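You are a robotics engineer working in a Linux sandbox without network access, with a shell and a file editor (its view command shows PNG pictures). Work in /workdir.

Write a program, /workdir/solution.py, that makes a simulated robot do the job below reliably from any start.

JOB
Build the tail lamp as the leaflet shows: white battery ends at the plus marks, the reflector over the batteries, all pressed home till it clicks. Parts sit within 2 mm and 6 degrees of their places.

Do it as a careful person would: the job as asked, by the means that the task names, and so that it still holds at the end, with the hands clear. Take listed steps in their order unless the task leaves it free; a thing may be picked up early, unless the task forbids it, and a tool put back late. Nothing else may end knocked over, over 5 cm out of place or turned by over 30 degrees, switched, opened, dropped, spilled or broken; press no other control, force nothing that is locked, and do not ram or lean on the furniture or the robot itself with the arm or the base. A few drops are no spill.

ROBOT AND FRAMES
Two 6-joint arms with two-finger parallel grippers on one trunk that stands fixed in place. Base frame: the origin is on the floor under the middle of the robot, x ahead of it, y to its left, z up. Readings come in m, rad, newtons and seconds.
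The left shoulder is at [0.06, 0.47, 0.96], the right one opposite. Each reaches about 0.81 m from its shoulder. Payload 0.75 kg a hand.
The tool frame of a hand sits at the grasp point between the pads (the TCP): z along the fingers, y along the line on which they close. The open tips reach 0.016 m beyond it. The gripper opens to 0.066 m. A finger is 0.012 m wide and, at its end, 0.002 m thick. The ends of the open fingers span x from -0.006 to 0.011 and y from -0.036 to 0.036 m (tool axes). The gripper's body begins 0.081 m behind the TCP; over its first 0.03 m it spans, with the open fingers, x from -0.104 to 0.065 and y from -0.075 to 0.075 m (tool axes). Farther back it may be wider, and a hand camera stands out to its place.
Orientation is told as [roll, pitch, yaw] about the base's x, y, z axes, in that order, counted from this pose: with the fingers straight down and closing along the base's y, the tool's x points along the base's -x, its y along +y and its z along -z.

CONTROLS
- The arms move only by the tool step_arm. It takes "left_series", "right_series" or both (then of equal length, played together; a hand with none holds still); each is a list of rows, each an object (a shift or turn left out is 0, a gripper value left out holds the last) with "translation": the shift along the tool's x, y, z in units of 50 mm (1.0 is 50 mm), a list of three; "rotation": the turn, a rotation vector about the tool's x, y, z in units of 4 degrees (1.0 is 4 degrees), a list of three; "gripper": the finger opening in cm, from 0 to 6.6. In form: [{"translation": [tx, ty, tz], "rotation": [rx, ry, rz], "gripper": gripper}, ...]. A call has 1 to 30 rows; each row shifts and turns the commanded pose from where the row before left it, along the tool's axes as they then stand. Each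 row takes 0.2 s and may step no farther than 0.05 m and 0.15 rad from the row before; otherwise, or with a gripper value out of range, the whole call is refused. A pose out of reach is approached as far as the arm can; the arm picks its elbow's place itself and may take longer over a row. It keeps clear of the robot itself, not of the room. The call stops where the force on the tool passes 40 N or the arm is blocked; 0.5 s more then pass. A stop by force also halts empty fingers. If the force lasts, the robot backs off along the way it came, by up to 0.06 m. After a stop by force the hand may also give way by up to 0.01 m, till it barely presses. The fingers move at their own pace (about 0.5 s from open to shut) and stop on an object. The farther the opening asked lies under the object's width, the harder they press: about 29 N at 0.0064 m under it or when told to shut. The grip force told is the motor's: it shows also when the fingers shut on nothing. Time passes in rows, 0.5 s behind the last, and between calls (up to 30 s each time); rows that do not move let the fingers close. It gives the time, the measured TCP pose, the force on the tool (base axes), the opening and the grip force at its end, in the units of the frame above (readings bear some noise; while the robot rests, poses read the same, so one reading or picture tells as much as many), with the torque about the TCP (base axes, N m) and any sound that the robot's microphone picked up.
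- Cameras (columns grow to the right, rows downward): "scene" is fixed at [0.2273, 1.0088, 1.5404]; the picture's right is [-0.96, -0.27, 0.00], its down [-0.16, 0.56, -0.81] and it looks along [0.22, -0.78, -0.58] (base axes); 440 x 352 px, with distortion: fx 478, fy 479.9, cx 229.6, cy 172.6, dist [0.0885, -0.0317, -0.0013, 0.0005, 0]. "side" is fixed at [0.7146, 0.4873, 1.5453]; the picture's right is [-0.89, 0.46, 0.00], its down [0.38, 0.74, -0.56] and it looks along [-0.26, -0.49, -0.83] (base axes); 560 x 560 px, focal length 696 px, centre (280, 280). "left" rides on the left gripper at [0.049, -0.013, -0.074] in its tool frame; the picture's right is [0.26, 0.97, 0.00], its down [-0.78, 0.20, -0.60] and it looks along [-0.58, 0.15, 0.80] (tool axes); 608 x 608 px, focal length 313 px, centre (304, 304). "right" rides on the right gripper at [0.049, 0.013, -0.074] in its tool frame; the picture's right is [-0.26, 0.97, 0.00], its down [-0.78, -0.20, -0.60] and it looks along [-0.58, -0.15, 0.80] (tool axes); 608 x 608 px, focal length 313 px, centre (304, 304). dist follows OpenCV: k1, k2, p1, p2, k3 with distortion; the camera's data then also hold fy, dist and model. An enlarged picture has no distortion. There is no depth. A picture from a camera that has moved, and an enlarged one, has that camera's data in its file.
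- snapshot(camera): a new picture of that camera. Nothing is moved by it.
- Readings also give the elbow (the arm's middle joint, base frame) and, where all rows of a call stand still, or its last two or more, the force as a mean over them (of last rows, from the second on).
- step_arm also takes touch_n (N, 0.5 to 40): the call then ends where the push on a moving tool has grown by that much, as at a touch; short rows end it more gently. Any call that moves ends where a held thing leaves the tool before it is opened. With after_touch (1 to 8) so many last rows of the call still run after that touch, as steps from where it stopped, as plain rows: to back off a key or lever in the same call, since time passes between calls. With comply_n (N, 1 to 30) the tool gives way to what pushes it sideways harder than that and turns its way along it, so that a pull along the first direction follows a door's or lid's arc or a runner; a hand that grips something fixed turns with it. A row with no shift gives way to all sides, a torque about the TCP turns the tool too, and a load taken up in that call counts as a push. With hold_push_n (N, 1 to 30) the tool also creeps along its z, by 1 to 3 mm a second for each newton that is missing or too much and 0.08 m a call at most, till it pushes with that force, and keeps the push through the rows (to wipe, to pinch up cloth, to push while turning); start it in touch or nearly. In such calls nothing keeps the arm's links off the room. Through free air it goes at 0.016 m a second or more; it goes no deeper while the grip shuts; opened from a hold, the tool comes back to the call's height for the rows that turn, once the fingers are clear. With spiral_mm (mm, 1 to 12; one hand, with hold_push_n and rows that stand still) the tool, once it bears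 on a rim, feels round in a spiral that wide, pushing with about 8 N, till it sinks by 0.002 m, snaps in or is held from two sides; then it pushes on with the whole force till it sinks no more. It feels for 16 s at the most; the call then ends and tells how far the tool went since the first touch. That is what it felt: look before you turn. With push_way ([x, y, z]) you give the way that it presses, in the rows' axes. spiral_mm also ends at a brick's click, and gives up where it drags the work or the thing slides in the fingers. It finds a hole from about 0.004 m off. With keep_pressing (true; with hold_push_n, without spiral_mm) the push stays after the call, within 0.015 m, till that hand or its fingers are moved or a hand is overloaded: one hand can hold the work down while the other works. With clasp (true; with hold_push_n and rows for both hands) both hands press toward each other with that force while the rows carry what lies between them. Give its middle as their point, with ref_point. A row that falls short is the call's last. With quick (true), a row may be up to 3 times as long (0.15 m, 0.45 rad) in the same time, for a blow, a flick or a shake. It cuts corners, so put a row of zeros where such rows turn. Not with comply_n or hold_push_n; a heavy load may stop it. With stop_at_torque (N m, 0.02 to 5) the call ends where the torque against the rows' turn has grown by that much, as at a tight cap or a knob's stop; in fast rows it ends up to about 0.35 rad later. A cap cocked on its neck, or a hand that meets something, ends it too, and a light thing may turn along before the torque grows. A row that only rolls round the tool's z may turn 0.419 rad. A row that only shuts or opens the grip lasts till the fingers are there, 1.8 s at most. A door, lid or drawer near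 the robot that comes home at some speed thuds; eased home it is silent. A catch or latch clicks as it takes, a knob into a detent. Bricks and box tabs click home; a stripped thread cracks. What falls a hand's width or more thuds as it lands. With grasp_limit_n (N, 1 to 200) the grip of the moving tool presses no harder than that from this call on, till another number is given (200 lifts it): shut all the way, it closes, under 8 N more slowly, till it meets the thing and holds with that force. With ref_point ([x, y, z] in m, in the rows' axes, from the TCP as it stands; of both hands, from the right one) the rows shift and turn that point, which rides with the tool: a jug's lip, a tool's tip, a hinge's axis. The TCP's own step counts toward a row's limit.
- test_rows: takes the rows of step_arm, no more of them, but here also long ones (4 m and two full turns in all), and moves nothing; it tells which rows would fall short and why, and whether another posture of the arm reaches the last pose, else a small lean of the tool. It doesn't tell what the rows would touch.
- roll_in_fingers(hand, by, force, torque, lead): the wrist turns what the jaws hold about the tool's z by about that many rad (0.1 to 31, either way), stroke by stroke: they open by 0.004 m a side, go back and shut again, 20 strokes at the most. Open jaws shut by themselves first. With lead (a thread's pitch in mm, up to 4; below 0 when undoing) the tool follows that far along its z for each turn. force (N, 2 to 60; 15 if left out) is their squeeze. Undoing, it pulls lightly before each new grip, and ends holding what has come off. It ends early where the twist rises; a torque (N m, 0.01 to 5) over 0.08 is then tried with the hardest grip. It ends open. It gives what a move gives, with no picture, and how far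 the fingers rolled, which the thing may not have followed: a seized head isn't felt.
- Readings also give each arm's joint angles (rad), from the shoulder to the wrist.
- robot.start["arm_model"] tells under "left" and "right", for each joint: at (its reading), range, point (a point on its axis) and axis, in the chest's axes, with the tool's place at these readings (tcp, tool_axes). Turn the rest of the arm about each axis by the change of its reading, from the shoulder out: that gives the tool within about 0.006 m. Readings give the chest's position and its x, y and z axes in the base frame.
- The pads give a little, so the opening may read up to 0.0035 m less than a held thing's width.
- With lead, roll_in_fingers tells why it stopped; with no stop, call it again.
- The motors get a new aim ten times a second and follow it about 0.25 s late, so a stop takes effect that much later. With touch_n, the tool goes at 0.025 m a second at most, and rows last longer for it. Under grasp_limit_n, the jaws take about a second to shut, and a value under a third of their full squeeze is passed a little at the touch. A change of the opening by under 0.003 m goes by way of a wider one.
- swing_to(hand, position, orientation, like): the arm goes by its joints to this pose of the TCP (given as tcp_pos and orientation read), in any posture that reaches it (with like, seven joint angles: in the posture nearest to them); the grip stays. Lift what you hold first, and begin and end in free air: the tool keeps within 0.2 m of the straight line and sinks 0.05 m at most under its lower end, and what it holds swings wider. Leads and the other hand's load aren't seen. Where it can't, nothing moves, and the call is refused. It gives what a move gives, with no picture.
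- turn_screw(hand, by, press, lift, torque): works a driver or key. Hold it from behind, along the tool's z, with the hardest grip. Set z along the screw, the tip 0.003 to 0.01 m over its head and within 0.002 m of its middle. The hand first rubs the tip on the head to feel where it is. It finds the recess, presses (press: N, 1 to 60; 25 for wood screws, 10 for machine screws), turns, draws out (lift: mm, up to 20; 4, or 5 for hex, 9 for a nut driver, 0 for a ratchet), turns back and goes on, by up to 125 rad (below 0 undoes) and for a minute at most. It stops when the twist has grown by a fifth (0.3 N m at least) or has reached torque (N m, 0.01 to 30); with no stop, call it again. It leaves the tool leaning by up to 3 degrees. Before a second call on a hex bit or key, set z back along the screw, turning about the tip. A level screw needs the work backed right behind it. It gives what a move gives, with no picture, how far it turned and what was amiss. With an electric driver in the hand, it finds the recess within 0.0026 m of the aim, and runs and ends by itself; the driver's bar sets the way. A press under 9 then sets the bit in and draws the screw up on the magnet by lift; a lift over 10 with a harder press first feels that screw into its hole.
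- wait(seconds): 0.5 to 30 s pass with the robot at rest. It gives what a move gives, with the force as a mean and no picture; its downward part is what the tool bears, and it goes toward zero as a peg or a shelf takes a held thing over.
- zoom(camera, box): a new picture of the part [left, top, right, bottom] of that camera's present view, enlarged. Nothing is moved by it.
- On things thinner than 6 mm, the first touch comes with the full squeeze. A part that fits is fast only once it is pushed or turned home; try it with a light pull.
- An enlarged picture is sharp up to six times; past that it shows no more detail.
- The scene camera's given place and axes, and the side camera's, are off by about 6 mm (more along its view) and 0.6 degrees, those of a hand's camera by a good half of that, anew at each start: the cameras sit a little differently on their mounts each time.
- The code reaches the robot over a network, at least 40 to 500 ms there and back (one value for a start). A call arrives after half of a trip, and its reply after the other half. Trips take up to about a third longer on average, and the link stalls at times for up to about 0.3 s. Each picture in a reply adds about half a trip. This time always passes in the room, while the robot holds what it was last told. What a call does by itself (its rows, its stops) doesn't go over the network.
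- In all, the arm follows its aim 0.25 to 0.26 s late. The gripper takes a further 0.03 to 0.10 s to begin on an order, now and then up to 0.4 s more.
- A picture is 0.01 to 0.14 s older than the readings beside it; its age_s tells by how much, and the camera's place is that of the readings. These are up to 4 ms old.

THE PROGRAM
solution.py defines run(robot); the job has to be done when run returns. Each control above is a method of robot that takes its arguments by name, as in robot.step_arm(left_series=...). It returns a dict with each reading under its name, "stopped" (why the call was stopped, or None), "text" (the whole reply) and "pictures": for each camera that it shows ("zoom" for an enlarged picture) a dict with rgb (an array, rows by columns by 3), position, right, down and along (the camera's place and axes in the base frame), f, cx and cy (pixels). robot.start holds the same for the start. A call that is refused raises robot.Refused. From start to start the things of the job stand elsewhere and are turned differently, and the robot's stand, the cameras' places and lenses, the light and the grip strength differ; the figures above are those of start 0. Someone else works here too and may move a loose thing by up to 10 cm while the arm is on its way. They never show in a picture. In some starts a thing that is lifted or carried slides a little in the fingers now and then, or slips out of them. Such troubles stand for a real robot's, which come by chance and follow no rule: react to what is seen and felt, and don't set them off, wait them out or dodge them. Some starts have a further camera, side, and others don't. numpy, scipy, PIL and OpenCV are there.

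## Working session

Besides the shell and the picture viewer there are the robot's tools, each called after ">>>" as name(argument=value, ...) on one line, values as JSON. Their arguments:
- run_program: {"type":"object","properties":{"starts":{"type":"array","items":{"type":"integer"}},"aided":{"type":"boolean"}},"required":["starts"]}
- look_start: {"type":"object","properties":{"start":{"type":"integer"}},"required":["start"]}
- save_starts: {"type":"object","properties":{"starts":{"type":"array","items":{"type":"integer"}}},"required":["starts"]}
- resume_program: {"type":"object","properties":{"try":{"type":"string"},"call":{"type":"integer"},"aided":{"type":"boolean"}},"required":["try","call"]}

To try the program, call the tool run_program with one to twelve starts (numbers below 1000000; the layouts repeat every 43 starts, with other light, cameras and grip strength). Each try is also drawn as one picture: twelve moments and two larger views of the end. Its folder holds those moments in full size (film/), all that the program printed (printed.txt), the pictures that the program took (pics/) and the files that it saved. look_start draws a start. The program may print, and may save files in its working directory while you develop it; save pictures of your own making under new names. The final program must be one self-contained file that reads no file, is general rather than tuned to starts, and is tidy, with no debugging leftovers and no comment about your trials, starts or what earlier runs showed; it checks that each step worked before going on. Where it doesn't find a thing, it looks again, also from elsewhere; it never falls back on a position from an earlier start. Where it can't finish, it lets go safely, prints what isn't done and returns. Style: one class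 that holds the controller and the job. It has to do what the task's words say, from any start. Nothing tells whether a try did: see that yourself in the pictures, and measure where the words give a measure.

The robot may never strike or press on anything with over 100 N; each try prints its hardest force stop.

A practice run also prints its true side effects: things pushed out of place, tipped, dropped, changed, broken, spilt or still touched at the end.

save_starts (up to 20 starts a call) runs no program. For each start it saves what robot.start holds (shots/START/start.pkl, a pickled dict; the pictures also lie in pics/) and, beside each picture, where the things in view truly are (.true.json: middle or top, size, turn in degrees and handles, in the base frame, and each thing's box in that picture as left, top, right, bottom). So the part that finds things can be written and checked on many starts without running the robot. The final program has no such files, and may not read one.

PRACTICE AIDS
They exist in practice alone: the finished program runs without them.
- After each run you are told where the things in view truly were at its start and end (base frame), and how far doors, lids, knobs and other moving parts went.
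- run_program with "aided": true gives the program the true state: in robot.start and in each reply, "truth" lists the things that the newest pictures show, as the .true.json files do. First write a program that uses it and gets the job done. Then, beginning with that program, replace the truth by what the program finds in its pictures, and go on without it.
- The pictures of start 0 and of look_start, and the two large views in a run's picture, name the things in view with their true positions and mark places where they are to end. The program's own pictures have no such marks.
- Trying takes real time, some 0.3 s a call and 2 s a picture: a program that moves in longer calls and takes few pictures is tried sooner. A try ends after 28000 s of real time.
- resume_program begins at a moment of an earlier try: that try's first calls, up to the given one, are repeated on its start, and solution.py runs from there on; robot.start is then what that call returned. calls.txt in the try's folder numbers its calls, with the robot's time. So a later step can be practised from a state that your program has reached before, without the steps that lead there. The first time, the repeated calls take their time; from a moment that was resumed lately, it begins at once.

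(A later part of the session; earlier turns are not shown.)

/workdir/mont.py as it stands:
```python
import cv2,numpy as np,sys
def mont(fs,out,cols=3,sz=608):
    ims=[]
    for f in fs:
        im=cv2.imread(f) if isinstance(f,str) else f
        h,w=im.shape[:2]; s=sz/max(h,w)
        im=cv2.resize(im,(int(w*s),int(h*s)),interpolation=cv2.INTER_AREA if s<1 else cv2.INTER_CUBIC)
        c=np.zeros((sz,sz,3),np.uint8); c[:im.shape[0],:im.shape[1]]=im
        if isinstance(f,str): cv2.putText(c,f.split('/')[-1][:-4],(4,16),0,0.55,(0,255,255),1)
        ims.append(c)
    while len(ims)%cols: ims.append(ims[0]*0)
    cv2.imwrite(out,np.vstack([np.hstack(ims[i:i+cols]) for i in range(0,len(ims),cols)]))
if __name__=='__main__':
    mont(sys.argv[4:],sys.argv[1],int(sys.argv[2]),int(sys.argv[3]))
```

```bash
cd /workdir && cat sm.py && python3 sm.py 028_start26 028_start31
```

```text
import sys,re,os
for f in sys.argv[1:]:
    print('==',f)
    for l in open(f'runs/{f}/'+('log.txt' if os.path.exists(f'runs/{f}/log.txt') else 'printed.txt')):
        if re.search(r'MOVE|PUSH|shows_seal|left well|SHORT|LIE|Trouble|FIT_IN|lowered|PULL|SURVEY|END|Giving|built|Not done|seat_seen|put_down|Error|While|stopped [^N]|Traceback',l):
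            l=re.sub(r'from \(.*?\) ','',l); l=re.sub(r'seat_seen.*OFF','seat_seen OFF',l); l=l.replace(' heel0','').replace('to None ','')
            print(l.strip()[:150])
== 028_start26
55 SURVEY base(575 134 736.4 64°) battery(370 -26 754.3 119°) battery(331 -48 754.0 -62°) circuit board(360 225 753.3 -86°) mirror block(479 76 736.5 
55 MOVE base left x53 yaw90 lean16 w2 to (355 71 736.4 -20°) clock 91.6
65  put_down (355 71 736.4 -20°)
76 MOVE battery left x0 yaw0 lean8 w14 clock 149.5
103   lowered [-0.  -0.   7.9]
112  FIT_IN None seated True clock 230.9
112 MOVE battery left x0 yaw180 lean8 w14 clock 230.9
136   lowered [0.2 1.  8.9]
145  FIT_IN None seated True clock 300.7
145 MOVE circuit board left x0 yaw180 lean-0 w38 clock 300.7
161   lowered [0.1 0.2 0.9]
170   left well 0.55/950[ 2.3 -1.6 -0.1 -0.1  0.1 -0.1]
170  FIT_IN None seated True clock 347.9
170 MOVE mirror block left x0 yaw90 lean8 w22 clock 347.9
196   lowered [-2.5  0.3  2.7]
200   seat_seen OFF [ 0.5  0.   0.1  0.   0.  -0.2]
205   seat_seen OFF [ 0.5 -0.   0.   0.  -0.  -0.2]
205  FIT_IN None seated True clock 424.1
205 MOVE seal left x0 yaw180 lean-0 w58 clock 424.1
Trouble: the fingers didn't close on the seal.
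217 MOVE base left x0 yaw180 lean-0 w58 to (430 56 737.7 -140°) clock 457.2
226  put_down (430 56 737.7 -140°)
236 MOVE seal left x0 yaw0 lean-0 w58 clock 499.7
244 MOVE seal left x0 yaw0 lean-0 w58 clock 528.6
Trouble: the fingers didn't get round the seal.
264 MOVE seal left x0 yaw0 lean8 w58 clock 577.6
Trouble: the fingers didn't get round the seal.
282 MOVE seal left x0 yaw180 lean-8 w58 clock 622.9
Trouble: the fingers didn't get round the seal.
311 MOVE seal left x0 yaw0 lean16 w58 clock 694.8
[call 340 heard None stopped stopped in row 5 (left hand): the force on the tool passed its limit at 46 N (the readings are from after the stop); the 
[call 341 heard None stopped stopped in row 9 (left hand): the force on the tool passed its limit at 40 N (the readings are from after the stop); the 
Trouble: the fingers didn't get round the seal.
344 MOVE seal left x0 yaw180 lean8 w58 clock 788.5
[call 372 heard None stopped stopped in row 7 (left hand): the force on the tool passed its limit at 41 N (the readings are from after the stop); the 
Trouble: the fingers didn't get round the seal.
375 MOVE seal left x0 yaw180 lean16 w58 clock 871.9
Trouble: the seal can't be made out from close by.
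384 MOVE seal left x0 yaw0 lean-8 w58 clock 896.6
[call 412 heard None stopped stopped in row 6 (left hand): the force on the tool passed its limit at 47 N (the readings are from after the stop); the 
Trouble: the fingers didn't get round the seal.
416 MOVE seal left x0 yaw180 lean-16 w58 clock 983.1
[call 443 heard None stopped stopped in row 7 (left hand): the force on the tool passed its limit at 40 N (the readings are from after the stop); the 
Trouble: the fingers didn't get round the seal.
447 MOVE seal left x0 yaw0 lean-0 w58 clock 1068.5
[call 474 heard None stopped stopped in row 6 (left hand): the force on the tool passed its limit at 47 N (the readings are from after the stop); the 
Trouble: the fingers didn't get round the seal.
Giving up: the seal could not be fitted.
Not done: seal, lens, reflector.
479 END clock 1161.1
== 028_start31
48 SURVEY base(441 61 742.5 18°) battery(364 -63 758.8 68°) battery(322 -46 758.5 -112°) circuit board(421 266 758.6 -57°) mirror block(304 230 741.6 
48 MOVE base left x0 yaw180 lean-0 w58 to (315 69 741.5 -100°) clock 111.4
59  put_down (315 69 741.5 -100°)
70 MOVE battery left x0 yaw0 lean24 w14 clock 189.9
107   lowered [-1.1  0.5  9.7]
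111  FIT_IN raised seated False clock 323.3
Trouble: the lamp is not where it was.
111  put_down (365 -64 758.5 68°)
161 SURVEY base(375 -40 741.8 74°) table 740.9 clock 471.7
161 MOVE base left x15 yaw0 lean16 w58 to (315 84 740.9 -100°) clock 471.7
Trouble: the base is not where it was.
199 SURVEY base(375 -40 741.5 73°) table 740.6 clock 604.4
199 MOVE base left x30 yaw0 lean8 w58 to (315 84 740.6 -100°) clock 604.4
Trouble: the base is not where it was.
237 SURVEY base(373 -36 741.9 73°) table 740.4 clock 747.3
237 MOVE base left x15 yaw0 lean8 w58 to (315 84 740.4 -100°) clock 747.3
Trouble: the base is not where it was.
275 SURVEY base(374 -39 740.9 73°) table 740.1 clock 899.3
275 MOVE base left x30 yaw0 lean16 w58 to (315 84 740.1 -100°) clock 899.3
Trouble: the base is not where it was.
313 SURVEY base(374 -37 740.5 73°) table 739.8 clock 1044.0
313 MOVE base left x15 yaw0 lean24 w58 to (315 69 739.8 -100°) clock 1044.0
Trouble: the base is not where it was.
351 SURVEY base(374 -37 740.0 72°) table 739.3 clock 1185.4
351 MOVE base left x30 yaw0 lean24 w58 to (315 84 739.3 -100°) clock 1185.4
Trouble: the base is not where it was.
389 SURVEY base(373 -37 739.9 72°) table 738.9 clock 1328.9
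389 MOVE base left x15 yaw0 lean32 w58 to (315 99 738.9 -100°) clock 1328.9
Trouble: the base is not where it was.
428 SURVEY base(374 -36 739.4 73°) table 738.6 clock 1480.8
428 MOVE base left x30 yaw0 lean-0 w58 to (315 84 738.6 -100°) clock 1480.8
Trouble: the base is not where it was.
466 SURVEY base(373 -36 738.8 72°) table 738.0 clock 1632.9
466 MOVE base left x30 yaw0 lean32 w58 to (330 84 738.0 -120°) clock 1632.9
Trouble: the base is not where it was.
505 SURVEY base(375 -34 738.5 73°) table 737.7 clock 1781.3
505 MOVE base right x15 yaw0 lean-0 w58 to (435 -96 737.7 -100°) clock 1781.3
Trouble: the base is not where it was.
Giving up: the battery could not be fitted.
Not done: battery, circuit board, mirror block, seal, lens, reflector.
514 END clock 1842.5
```

```bash
cd /workdir && sed -n '/^48 MOVE/,/^161 MOVE/p' runs/028_start31/log.txt | cut -c1-220 | head -150
```

```text
(no output)
```

View /workdir/runs/028_start31/film.png

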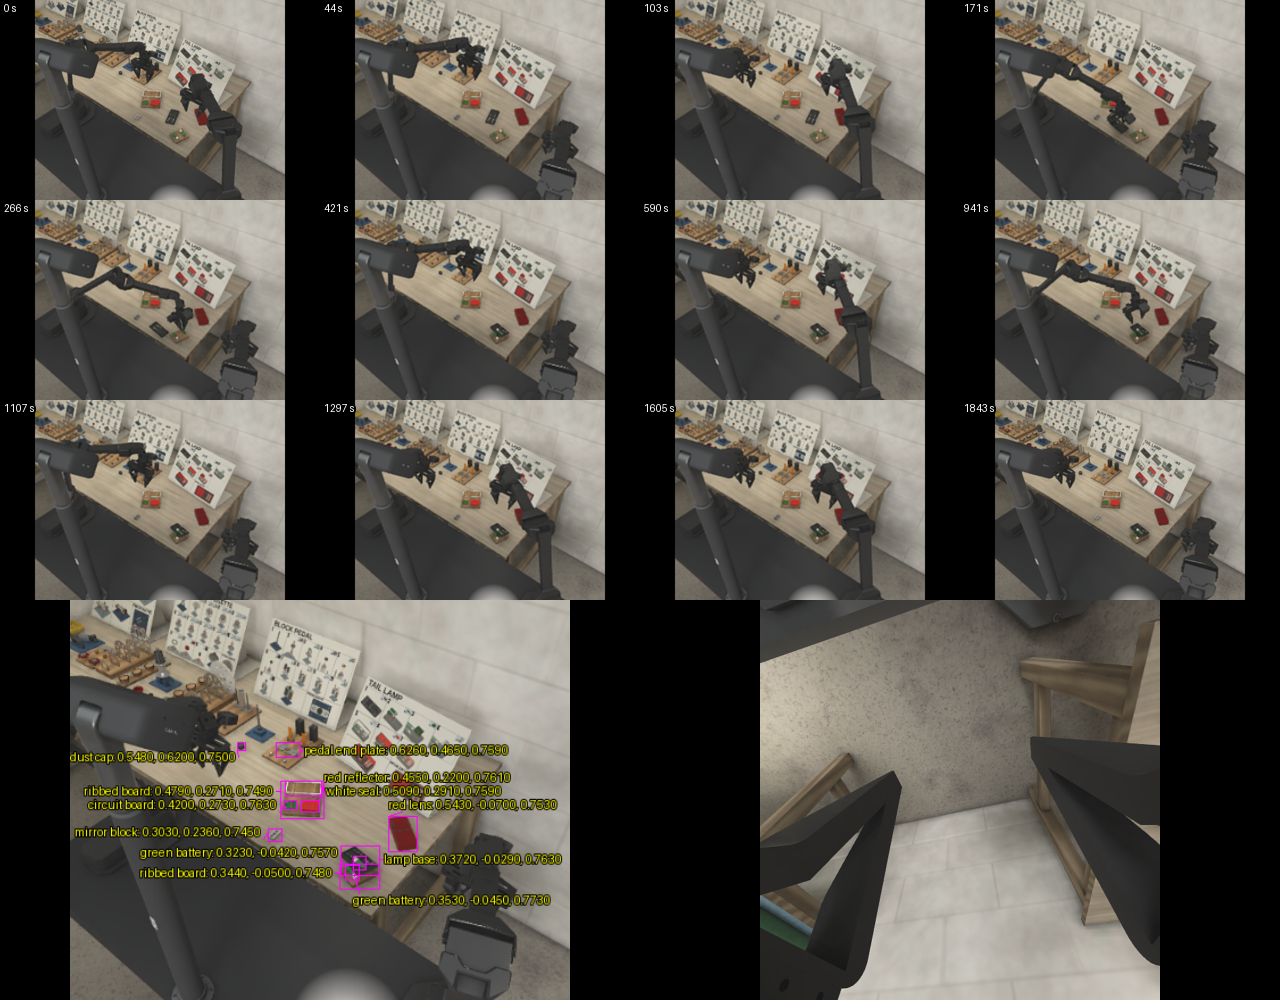

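```bash
cd /workdir && grep -n "" runs/028_start31/log.txt | sed -n '1,400p' | awk -F: '{ $1=""; print }' | awk '$1>=70 && $1<=125 || $1 ~ /^\[call|Trouble/' | cut -c1-230 | head -90; cat exp/log.py | head -150
```

```text
   70   sight base far True 0.50/1393[ 0.3  0.2  0.2  0.5 -0.5 -0.1] 0.50/1392[ 1.5 -0.5  0.2  0.5 -0.5  5.5] (317 69 741.2 -100°)
   70 MOVE battery left x0 yaw0 lean24 heel0 w14 from (364 -60 758.0 68°) to None clock 189.9
   73   sight base far True 0.46/1154[ 3.2 -1.9 -0.1  0.2  0.2  0. ] 0.46/1154[ 7.4  2.5 -0.1  0.4 -0.1  5.4] (315 66 741.7 -100°)
   76   sight battery far True 0.52/176[ 0.4 -2.5 -0.1  0.  -0.7  0. ] 0.52/176[ 2.  -2.  -0.2 -0.  -1.4 -6.6] (365 -64 758.3 68°)
   78   sight battery near True 0.51/176[ 0.4 -0.2  0.3 -0.   0.4 -0. ] (365 -64 758.5 68°)
   79    grip 28.0 -> 27.9
   82    home True 3 [ 0.6  0.6  1.9  0.3  0.  -0.3] q3 0.93
   83       tip [369.  -68.4 766.6] F [-0.5  0.3  2.6]
   84       tip [367.5 -66.1 756.6] F [ 1.4 -2.6  2.4]
   87    home True 3 [ 0.1  0.1 -0.5  0.1 -0.2  0.3] q3 0.93
   88    grip 0.0 -> 13.3
   90   held 0.49/123[-0.1  0.1 -0.3  0.   0.3  0.4] width 13.3
   93   cmp 0.65/123[ 0.1  0.   0.  -0.  -0.1 -0. ] 0.42/1036[ 0.4  0.4  0.2  0.2 -0.2  0.1] REL [-4.5  0.1 24.5 -0.3  0.6 -0.3]
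   94    home True 1 [ 0.6  0.1 -0.4  0.5  0.2 -0.1] q3 1.22
  105    home False 10 [ 0.3 -0.6 -1.2 -0.1 -0.1  0.1] q3 1.21
  106   cmp 0.65/123[ 0.1  0.   0.  -0.  -0.1 -0. ] 0.42/893[-0.4 -0.2  0.1  0.1  0.1  0. ] REL [ 1.2  1.6 16.   0.   0.  -0.1]
  107       rel [-1.1  0.5  9.7 -0.2  0.6 -0.2] F [ 1.2 -2.6  4.5] want [ 0. 18.  0.  0.  0.  0.] got [ 0.1 11.4  4.2 -3.1 -4.8  0.2]
  107   lowered [-1.1  0.5  9.7]
  108       rel [-1.9  0.   4.3 -0.   0.4  0.1] F [-3.4  6.4  9.6] want [  0.4  12.8   8.2   2.8 -29.3  10.9] got [ -0.4   5.3   9.1  -0.2 -16.3  10.3]
  109   cmp 0.27/125[-0.   0.1 -0.  -0.   0.1  0.1] 0.50/130[ 1.5  0.1  1.3  0.   9.  -0.2] 0.44/762[-2.  -0.  -0.2 -0.3 -0.1  0.7] REL [ 1.9  0.3  5.9  0.3  9.5 -0.9]
  111   cmp 0.50/130[-0.   0.  -0.  -0.  -0.1  0. ] 0.14/886[-2.  -1.5  2.6 -0.   0.1  0.2] 0.14/898[ 0.1 -1.5  2.5 -0.2  0.2  0.2] REL None
  111  FIT_IN raised seated False clock 323.3
 Trouble  the lamp is not where it was.
  111  put_down (365 -64 758.5 68°)
  114   held 0.48/129[-0.2 -0.   0.1 -0.   0.1  0.2] width 13.3
       [call 115 heard snap stopped None ]
  120    home False 6 [-4.5  8.1 -5.5  1.1  0.2 -0.5] q3 0.70
  125    grip 24.0 -> 24.0
 Trouble  the base is not where it was.
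 Trouble  the base is not where it was.
 Trouble  the base is not where it was.
 Trouble  the base is not where it was.
 Trouble  the base is not where it was.
 Trouble  the base is not where it was.
 Trouble  the base is not where it was.
 Trouble  the base is not where it was.
 Trouble  the base is not where it was.
 Trouble  the base is not where it was.
import pickle,time,traceback
np.set_printoptions(precision=1,suppress=True,linewidth=200)
SC=np.array([MM]*3+[DEG]*3)
NAMES={'lamp base':'base','red lens':'lens','white seal':'seal','circuit board':'circuit board','red reflector':'reflector','mirror block':'mirror block','green battery':'battery'}
D=SimpleNamespace(n=0,fits=[],clock=0,truth={},pic=0,save=True,limit=750,raw=[],b=None)
def draw(view,items,gam=0.65):
    im=np.ascontiguousarray((255*(view.rgb[...,::-1]/255.)**gam).astype('uint8'))
    cols=[(0,255,0),(255,0,255),(255,255,0),(0,255,255),(255,0,0)]
    for k,it in enumerate(items):
        rows,_=visible_edges(view,it[0],it[1],it[2])
        for u in project(view,carry(it[1],rows[:,:3])):
            cv2.circle(im,(int(u[0]*16),int(u[1]*16)),9,cols[k%5],-1,cv2.LINE_AA,4)
    return im
class Counted:
    def __init__(s,robot): s.r=robot; s.start=robot.start; s.Refused=robot.Refused
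    def __getattr__(s,k):
        f=getattr(s.r,k)
        def g(**a):
            D.n+=1
            if D.n>D.limit: raise SystemError('call limit')
            r=f(**a); D.clock=r.get('clock',D.clock); D.reply=r
            if r.get('truth'): D.truth=r['truth']
            for key in r:
                if 'out of reach' in key: print('      [call',D.n,'SHORT',r[key],']')
            if r.get('heard') or r.get('stopped'): print('      [call',D.n,'heard',r.get('heard'),'stopped',r.get('stopped'),']')
            return r
        return g
_best_fit=best_fit
def best_fit(view,form,guess,spread,covers=(),tries=1):
    f=_best_fit(view,form,guess,spread,covers,tries); D.fits.append((view,form,f,covers,guess)); return f
def P(T): return 'None' if T is None else '(%.0f %.0f %.1f %.0f°)'%(*(T[:3,3]*1000),yaw_of(T)/DEG)
def fits_text(tag,save=True):
    out=' '.join('%.2f/%d%s'%(f.score,f.count,twist(inv(g)@f.T)/SC) for v,form,f,c,g in D.fits)
    if D.fits and save and D.save:
        v=D.fits[-1][0]; best={}
        for vv,form,f,c,g in D.fits:
            if vv is v and (id(form) not in best or merit(f)>merit(best[id(form)][0])): best[id(form)]=(f,form,c)
        cv2.imwrite(f'd{D.n:04d}_{tag}.jpg'.replace(' ','_'),draw(v,[(form,f.T,c) for f,form,c in best.values()]),[1,80])
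    D.fits.clear(); return out
def hook(name,before=None,after=None):
    old=getattr(LampBuilder,name)
    def new(self,*a,**k):
        if before: before(self,*a,**k)
        r='raised'
        try:
            r=old(self,*a,**k); return r
        finally:
            if after: after(self,r,*a,**k)
    setattr(LampBuilder,name,new)
def say(*a): print(f'{D.n:4d}',*a)
def gtext(g): return 'x%.0f yaw%.0f lean%.0f heel%.0f w%.0f'%(g.point[0,3]/MM,yaw_of(g.tool)/DEG,np.degrees(np.arcsin(-g.tool[2,0])),np.degrees(np.arcsin(g.tool[2,1])),g.width/MM)
hook('find_fingertips',after=lambda b,r,arm,v:say(' eye',arm.name,fits_text('eye',False)))
hook('candidates',after=lambda b,r,arm,v,part,lenient:(lambda t:D.fits.clear() or (t and say('  cand',part.name,t,'|',' '.join('%s%.2f'%(P(c.pose),c.worth) for c in r if r!='raised'))))(' '.join('%.2f/%d'%(x[2].score,x[2].count) for x in D.fits)))
hook('survey',before=lambda b:setattr(D,'missing',[p for p in b.parts if p.pose is None]),after=lambda b,r:D.missing and say('SURVEY',' '.join(p.name+P(p.pose) for p in D.missing),'table %.1f'%(b.table/MM),'clock',D.clock))
hook('next_move',after=lambda b,r:r!='raised' and r and say('MOVE',r[0].name,r[1].name,gtext(r[2]),'from',P(r[3]),'to',P(r[4]),'clock',D.clock))
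hook('sight',after=lambda b,r,arm,part,far:say('  sight',part.name,'far' if far else 'near',r,fits_text('sight_'+part.name),P(part.pose)))
def _mh(b,r,arm,view=None):
    if view is None: say('  held',fits_text('held'),'width %.1f'%(arm.width/MM))
hook('measure_held',after=_mh)
def _cmp(b,r,arm,far=False):
    rel=twist(inv(b.lamp.pose@b.steps[0].seat)@b.tool(arm)@arm.held.grip)/SC if arm.held and b.lamp.pose is not None else None
    say('  cmp',fits_text('cmp'),'REL',rel)
hook('compare',after=_cmp)
def _home(b,r,arm,goal,point,tol,tries=10,joints=None):
    if D.n>D.n0: say('   home',r,D.n-D.n0,b.miss_of(arm,goal,point)[0]/SC,'q3 %.2f'%arm.q[2])
hook('home_in',before=lambda b,*a:setattr(D,'n0',D.n),after=_home)
hook('grip',after=lambda b,r,arm,o,*a:say('   grip %.1f -> %.1f'%(o/MM,arm.width/MM)))
def _bd(b,r,arm,force,point):
    say('   bear',force,'z %.1f'%((b.tool(arm)@point)[2,3]/MM),np.array(D.reply[arm.name+'_force']))
hook('bear_down',after=_bd)
hook('lower',after=lambda b,r,arm,step,*a:arm.held and say('  lowered',b.off_seat(arm,step)))
def _lie(b,r,arm,part,step):
    sc=' '.join('%.2f'%x[2].score for x in D.fits)+' '+str([k for k in ('hooked','level') if r!='raised' and getattr(r,k)]); fits_text('lie')
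    if part.pose is None: return say('  LIE lost',sc)
    say('  LIE',part.name,twist(inv(b.lamp.pose@step.seat)@part.pose)/SC,'tip',carry(inv(b.lamp.pose)@b.tool(arm),TIP)/MM,sc,P(b.lamp.pose))
hook('lie_of',after=_lie)
hook('shove',before=lambda b,arm,*s:setattr(D,'tip0',carry(inv(b.lamp.pose)@b.tool(arm),TIP)/MM),after=lambda b,r,arm,*s:say('     shove',np.array(s).ravel(),'from',D.tip0,'to',carry(inv(b.lamp.pose)@b.tool(arm),TIP)/MM))
hook('push_ring',after=lambda b,r,arm,part,step,end:say('  PUSH',r,end))
_shows=shows_seal
def shows_seal(view,T,covers):
    r=_shows(view,T,covers); say('  shows_seal',r); return r
hook('leave_well',before=lambda b,arm:D.fits.clear(),after=lambda b,r,arm:say('  left well',fits_text('well')))
hook('best_push',after=lambda b,r,arm,part,step,end:say('   best_push',end,'%.2f'%r[0],gtext(r[1])))
hook('put_down',before=lambda b,arm,place:say(' put_down',P(place)))
hook('seat_seen',after=lambda b,r,arm,part,step,h:say('  seat_seen',fits_text('seating'),'OFF',r if r is None or isinstance(r,str) else twist(inv(step.seat)@r)/SC))
hook('fit_in',after=lambda b,r,*a:say(' FIT_IN',r,'seated',b.seated is not None,'clock',D.clock))
hook('draw_nearer',before=lambda b,arm,part,pull,end:say('PULL',part.name,arm.name,gtext(pull),P(part.pose),P(end)))
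def _rel(b,arm):
    return twist(inv(b.lamp.pose@b.steps[0].seat)@b.tool(arm)@arm.held.grip)/SC if arm.held and b.lamp.pose is not None and b.steps else None
def _fo(b,r,arm,path,opening=None,speed=25*MM,touching=False):
    if arm.held and b.steps and touching and speed<=3*MM and b.lamp.pose is not None and abs(_rel(b,arm)[0])<15: say('      rel',_rel(b,arm),'F',np.array(D.reply[arm.name+'_force']),'want',(path[-1]-D.q0)*1e3,'got',(arm.q-D.q0)*1e3)
    elif not arm.held and touching: say('      tip',carry(b.tool(arm),TIP)/MM,'F',np.array(D.reply[arm.name+'_force']))
hook('follow',before=lambda b,arm,*a,**k:setattr(D,'q0',arm.q.copy()),after=_fo)
hook('widen_ground',after=lambda b,r,l:say('GROUND',b.ground.min(0)/MM,b.ground.max(0)/MM))
hook('drive',before=lambda b,arm,*a,**k:setattr(D,'pre',(arm.aim.copy(),arm.q.copy())),after=lambda b,r,arm,aims,*a,**k:D.raw.append((D.n,arm.index,D.pre,np.array(aims),arm.q.copy(),arm.lag.copy(),D.reply[arm.name+'_force'],D.reply[arm.name+'_wrist_torque'])))
def run(robot):
    import sys; out=sys.stdout; sys.stdout=open('log.txt','w',buffering=1)
    b=D.b=LampBuilder(Counted(robot))
    try: b.build()
    except Exception: print(traceback.format_exc())
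    say('END clock',D.clock)
    pickle.dump((robot.start['arm_model'],D.raw),open('raw.pkl','wb'))
    sys.stdout.close(); sys.stdout=out
    print(''.join([l for l in open('log.txt') if l.startswith(('Giving','Not done','The lamp','Traceback'))]),'troubles',open('log.txt').read().count('Trouble'))
```

```bash
cd /workdir && awk '($1>=205 && $1<=312) || /Trouble/' runs/028_start26/log.txt | cut -c1-200 | head -120; ls runs/028_start26/ | grep -E "d02[0-9][0-9]"
```

```text
 205   seat_seen 0.52/1220[ 0.4 -0.1 -0.1 -0.  -0.1 -0. ] 0.86/258[ 0.5  0.1  0.4  0.3 -0.3 -0.2] 0.85/261[ 0.5  0.3 -3.6  0.5 -0.4 -0.2] 0.84/262[ 0.5  0.4 -7.5  0.6 -0.5 -0.1] 0.86/202[ 0.5 -0.   0.
 205  FIT_IN None seated True clock 424.1
 205 MOVE seal left x0 yaw180 lean-0 heel0 w58 from (443 197 756.6 -86°) to None clock 424.1
 207   sight base far True 0.47/1179[ 0.  -0.7  0.1  0.4  0.3 -0.1] 0.47/1178[-0.8 -1.9  0.1  0.1  0.  -4.9] (358 61 737.3 -20°)
 209   sight seal far True 0.66/654[-1.1  0.6 -0.7 -0.   0.1  0.1] 0.66/654[-0.2 -0.5 -0.7  0.2  0.2 -0.6] (444 198 755.9 -86°)
 211   sight seal near True 0.62/627[ 0.1  0.1 -0.2  0.  -0.2 -0.1] (444 198 755.7 -86°)
 212       tip [445.6 197.6 755.7] F [-0.1 -0.7  2.8]
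 213    home True 1 [-0.1  0.7  0.1  0.2  0.  -0.1] q3 1.56
 214    grip 0.0 -> 1.4
Trouble: the fingers didn't close on the seal.
 216    grip 30.0 -> 30.3
 217       tip [444.4 197.  784.2] F [ 0.8 -0.8 -4.3]
 217 MOVE base left x0 yaw180 lean-0 heel0 w58 from (358 61 737.4 -20°) to (430 56 737.7 -140°) clock 457.2
 219   sight base far True 0.48/1177[ 0.1  0.1 -0.   0.1 -0.1  0. ] 0.48/1177[-0.6 -1.1 -0.   0.1 -0.1 -4.9] (358 61 737.3 -20°)
 221   sight base near True 0.46/1166[-0.2  0.  -0.1 -0.1  0.1  0. ] (358 61 737.3 -20°)
 222       tip [359.   60.3 737.2] F [-2.8  4.8  6.8]
 224    grip 0.0 -> 56.9
 226   held 0.47/987[-0.6  0.  -0.3 -0.1 -0.1  0. ] width 56.9
 226  put_down (430 56 737.7 -140°)
 229   held 0.48/1005[-0.1 -0.   0.1 -0.1 -0.1 -0. ] width 56.9
 230    home True 1 [ 0.1  1.3  1.   0.6  0.2 -0.3] q3 1.04
 233    grip 68.0 -> 66.0
 234       tip [429.3  55.  758.3] F [ 4.6 -4.2 -4.7]
 236   sight base far True 0.47/1156[ 0.1  1.3 -0.4  0.2  0.  -0. ] 0.47/1154[-1.2 -1.6 -0.5  0.2  0.  -5. ] (431 56 737.2 -140°)
 236 MOVE seal left x0 yaw0 lean-0 heel0 w58 from (444 198 755.7 94°) to None clock 499.7
 239   sight base far True 0.48/1353[ 0.9  1.4  0.1  0.2 -0.1 -0. ] 0.48/1353[-0.4 -1.5  0.1  0.3 -0.  -5.1] (431 55 736.7 -140°)
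 242   sight seal far False 0.07/667[ 1.5 -7.1  3.1 -0.1 -0.   0.2] 0.36/728[-1.3  0.  -1.3  0.5  0.   0.8] (444 198 755.7 94°)
 244   sight seal far True 0.02/672[ 1.5  4.   5.3  0.8  0.7 -0. ] 0.51/744[ 6.7  1.8 -5.4 -1.3 -4.   0.7] (415 179 750.4 106°)
 244 MOVE seal left x0 yaw0 lean-0 heel0 w58 from (415 179 750.4 106°) to None clock 528.6
 247   sight base far True 0.50/1345[0.1 0.1 0.2 0.1 0.  0. ] 0.50/1345[ 1.5  0.1  0.2  0.3  0.  -5. ] (431 55 737.0 -140°)
 250   sight seal far True 0.43/622[ 5.1 -0.3  0.9 -1.8 -3.4 -0.2] 0.55/592[-3.2 -0.1  0.9 -4.2 -3.6  0.6] (413 187 755.3 106°)
 252   sight seal near True 0.60/618[ 0.4  0.4 -0.5 -2.7 -0.6 -0. ] (413 187 754.9 106°)
 259    home True 7 [-0.1 -0.9 -0.7  0.   0.   0.4] q3 1.66
 260       tip [415.4 184.7 763.4] F [-5.2  4.1 17.7]
 261       tip [415.8 184.5 763.4] F [-3.8  2.6 27.4]
Trouble: the fingers didn't get round the seal.
 263    grip 73.7 -> 65.8
 264       tip [414.5 185.4 791.8] F [ 0.  -0.8 -5. ]
 264 MOVE seal left x0 yaw0 lean8 heel0 w58 from (413 187 754.9 106°) to None clock 577.6
 266   sight base far True 0.49/1374[ 0.1  0.2 -0.  -0.1 -0.  -0. ] 0.49/1374[ 1.6  0.2 -0.   0.1 -0.  -5. ] (431 55 737.1 -140°)
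 269   sight seal far True 0.47/568[ 3.8  2.2 -2.6 -1.9  0.2 -1.1] 0.48/567[ 0.2  0.  -2.9 -3.   0.2 -0.6] (411 188 751.7 104°)
 271   sight seal near True 0.46/613[ 0.2 -0.1  0.3 -0.6  0.5 -0.2] (411 188 751.7 104°)
 277    home True 6 [ 0.6 -0.2 -0.9 -0.3 -0.1 -0.2] q3 1.82
 278       tip [411.6 186.6 761.2] F [-2.2  3.9 21.7]
 279       tip [412.3 186.5 761.1] F [-9.3  9.8 29.6]
Trouble: the fingers didn't get round the seal.
 281    grip 73.8 -> 65.9
 282       tip [409.  188.1 790.1] F [ 1.5  0.9 -4.6]
 282 MOVE seal left x0 yaw180 lean-8 heel0 w58 from (411 188 751.7 -76°) to None clock 622.9
 284   sight base far True 0.49/1168[-0.4 -0.3  0.2 -0.3  0.2  0.1] 0.49/1168[-4.6 -0.3  0.2 -0.2  0.2 -5. ] (431 56 736.5 -140°)
 286   sight seal far True 0.56/672[-0.7 -4.4 -0.4  4.7  0.6  0.1] 0.56/672[-0.9 -1.2 -0.7  8.1 -0.  -0.8] (407 188 750.9 -76°)
 297    home False 10 [-7.3  2.4 -4.1 -0.2  1.2 -0.3] q3 1.63
 298   sight seal near True 0.12/623[ 3.4 -2.7  0.7  0.1 -0.7 -0.8] 0.43/596[ 0.3 -1.1  1.1  4.7  0.6 -1.1] (401 182 752.0 -76°)
 306    home True 8 [-0.   0.1 -0.4 -0.2  0.   0.1] q3 1.59
 307       tip [401.2 182.2 760.8] F [-6.3  5.2 26.8]
 308       tip [402.4 182.1 760.8] F [-5.3  5.3 36.4]
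Trouble: the fingers didn't get round the seal.
 310    grip 73.8 -> 65.8
 311       tip [398.2 188.3 780.4] F [ 1.2 -2.1 -4.4]
 311 MOVE seal left x0 yaw0 lean16 heel0 w58 from (401 182 752.0 104°) to None clock 694.8
Trouble: the fingers didn't get round the seal.
Trouble: the fingers didn't get round the seal.
Trouble: the seal can't be made out from close by.
Trouble: the fingers didn't get round the seal.
Trouble: the fingers didn't get round the seal.
Trouble: the fingers didn't get round the seal.
d0200_seating.jpg
d0205_seating.jpg
d0207_sight_base.jpg
d0209_sight_seal.jpg
d0211_sight_seal.jpg
d0219_sight_base.jpg
d0221_sight_base.jpg
d0226_held.jpg
d0229_held.jpg
d0236_sight_base.jpg
d0239_sight_base.jpg
d0242_sight_seal.jpg
d0244_sight_seal.jpg
d0247_sight_base.jpg
d0250_sight_seal.jpg
d0252_sight_seal.jpg
d0266_sight_base.jpg
d0269_sight_seal.jpg
d0271_sight_seal.jpg
d0284_sight_base.jpg
d0286_sight_seal.jpg
d0298_sight_seal.jpg
```

```bash
cd /workdir/runs/028_start26 && python3 ../../mont.py ../../v/a.png 3 520 d0209_sight_seal.jpg d0211_sight_seal.jpg d0244_sight_seal.jpg d0252_sight_seal.jpg d0271_sight_seal.jpg d0298_sight_seal.jpg
```

```text
(no output)
```

View /workdir/v/a.png

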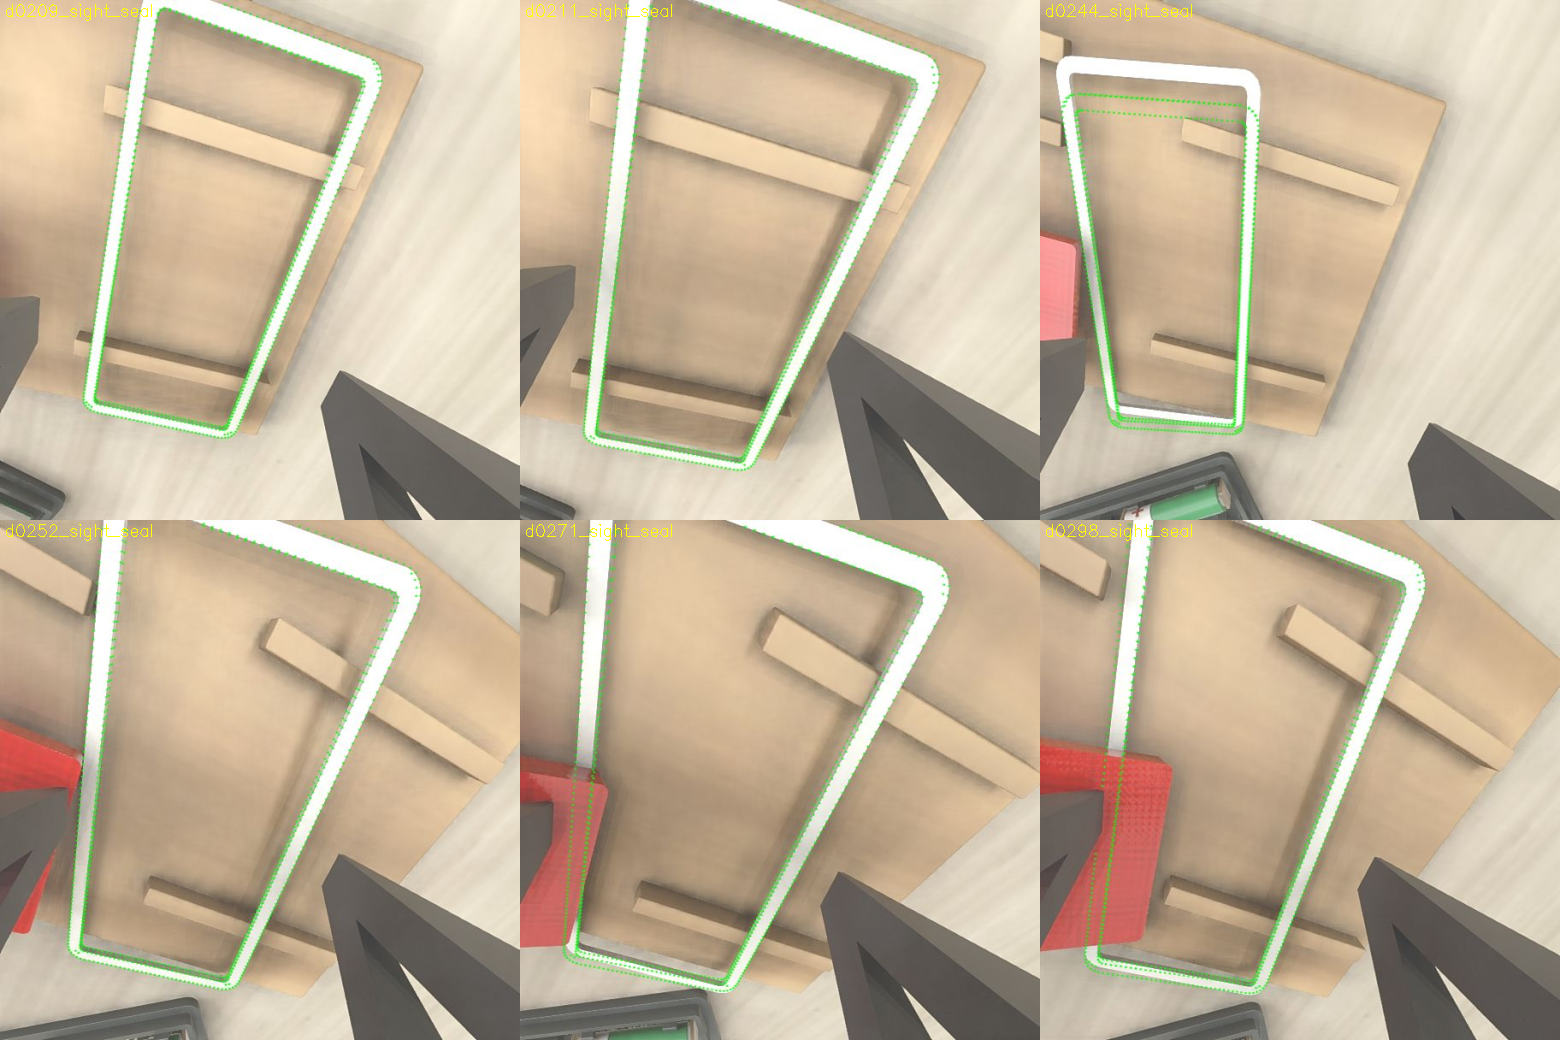

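```bash
cd /workdir && grep -E " eye |  held |SURVEY" runs/028_start26/log.txt | cut -c1-250; for s in 24 25 26 27 28 29 30 21 17 6 15; do echo == $s; grep -A14 "MOVE seal" runs/028_start$s/log.txt | grep -E "held|grip 0|tip|Trouble" | cut -c1-120 | head -8; done
```

```text
   3  eye left 0.61/446[ 0.5  1.8 -3.7  0.   0.1 -0.2]
  15  eye left 0.62/446[ 0.4  1.8 -3.7  0.   0.1 -0.2]
  24  eye left 0.63/446[ 0.4  1.7 -3.7 -0.   0.1 -0.2]
  33  eye right 0.65/446[-0.9  4.5  5.8  0.2  0.1  0.1]
  44  eye right 0.64/446[-0.9  4.5  5.8  0.1  0.1  0.1]
  52  eye right 0.66/446[-0.9  4.5  5.8  0.2  0.1  0.1]
  55 SURVEY base(575 134 736.4 64°) battery(370 -26 754.3 119°) battery(331 -48 754.0 -62°) circuit board(360 225 753.3 -86°) mirror block(479 76 736.5 63°) seal(446 197 755.1 94°) lens(496 -94 735.5 179°) reflector(365 162 754.1 94°) table 736.4 clo
  65   held 0.40/799[ 0.   0.2 -0.1  0.1 -0.3  0.1] width 1.4
  67   held 0.48/814[ 0.1 -0.  -0.4  0.1 -0.6  0.1] width 1.4
  89   held 0.53/126[-1.1  0.1 -1.1 -0.   0.7 -0.2] width 12.9
 125   held 0.37/109[-0.3  0.1 -0.2  0.  -0.2 -0.4] width 12.7
 156   held 0.59/339[-0.1  0.   0.2 -0.8 -0.1  0. ] width 37.0
 185   held 0.52/199[-0.   0.1  0.3 -0.   0.3 -0.1] width 20.5
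 226   held 0.47/987[-0.6  0.  -0.3 -0.1 -0.1  0. ] width 56.9
 229   held 0.48/1005[-0.1 -0.   0.1 -0.1 -0.1 -0. ] width 56.9
== 24
 190       tip [465.5 252.3 757.7] F [ 0.6 -1.1  3.3]
 191    grip 0.0 -> 56.7
 193   held 0.56/640[-0.3  0.1  0.6  0.4 -0.1 -0.1] width 56.7
 201       tip [433.   92.8 744.6] F [-4.3  4.6  2.4]
== 25
 233       tip [434.6 273.6 756.8] F [-4.6  2.7  3.1]
 234    grip 0.0 -> 56.7
 236   held 0.54/628[ 0.1  0.   1.6  0.6 -0.1 -0.3] width 56.7
 310       tip [523.  -18.3 755.8] F [-4.7  4.7  4.2]
 311       tip [523.5 -17.8 752.3] F [ 0.6 -1.8  2.1]
 312    grip 0.0 -> 57.1
 314   held 0.60/395[-0.6  0.2  1.1  0.2  0.2 -0.4] width 57.1
 317   held 0.57/395[ 0.  -0.1 -0.1 -0.1 -0.   0. ] width 57.1
== 26
 212       tip [445.6 197.6 755.7] F [-0.1 -0.7  2.8]
 214    grip 0.0 -> 1.4
Trouble: the fingers didn't close on the seal.
 217       tip [444.4 197.  784.2] F [ 0.8 -0.8 -4.3]
 222       tip [359.   60.3 737.2] F [-2.8  4.8  6.8]
 224    grip 0.0 -> 56.9
 260       tip [415.4 184.7 763.4] F [-5.2  4.1 17.7]
 261       tip [415.8 184.5 763.4] F [-3.8  2.6 27.4]
== 27
 223       tip [436.6 171.9 758.3] F [-5.   4.   2.5]
 227    grip 0.0 -> 57.0
 229   held 0.58/647[ 0.4 -0.1  1.7 -1.6 -0.2  0.1] width 57.0
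== 28
 259       tip [473.7 186.7 755. ] F [ 0.8 -1.7  3.1]
 263    grip 0.0 -> 56.9
 265   held 0.53/626[ 0.  -0.   0.9  0.2 -0.1  0.4] width 56.9
== 29
 233       tip [472.8 178.9 757.9] F [-2.9  2.1  2.8]
 235    grip 0.0 -> 57.0
 237   held 0.57/646[-0.1  0.   2.   0.9 -0.2 -0. ] width 57.0
== 30
 212       tip [513.4 180.4 754.2] F [-3.4  0.9  3.4]
 213    grip 0.0 -> 56.9
 215   held 0.54/621[ 0.1  0.   1.8 -0.9  0.  -0. ] width 56.9
== 21
 262       tip [521.9 123.8 759.5] F [ 2.3 -0.3  2.3]
 263    grip 0.0 -> 56.9
 265   held 0.58/657[-0.3  0.1 -0.   0.2  0.2 -0.1] width 56.9
 273       tip [434.8  32.3 747.8] F [-8.4  9.   2.2]
== 17
 264       tip [366.  185.8 756.7] F [ 1.2 -2.1  3.6]
 265    grip 0.0 -> 57.1
 267   held 0.60/647[-0.2  0.   0.8  0.6 -0.2  0. ] width 57.1
      [call 268 heard None stopped stopped in row 11 (left hand): the held thing left the tool; the commanded pose is no
Trouble: the seal is not in the fingers.
 271       tip [323.2  71.4 813.6] F [ 0.3 -0.4 -5.2]
 304       tip [329.7  81.  759.9] F [ 1.1 -1.2  2.3]
 305    grip 0.0 -> 56.7
== 6
 314       tip [566.6 264.6 756.8] F [-0.9 -0.4  1.8]
 315    grip 0.0 -> 57.1
 317   held 0.48/551[ 0.2 -0.   0.7  0.6 -0.  -0. ] width 57.1
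== 15
 217       tip [434.3 145.5 756.4] F [-4.   3.9  3.3]
 218    grip 0.0 -> 56.7
 220   held 0.54/597[-0.4  0.   1.   0.9 -0.   0. ] width 56.7
```

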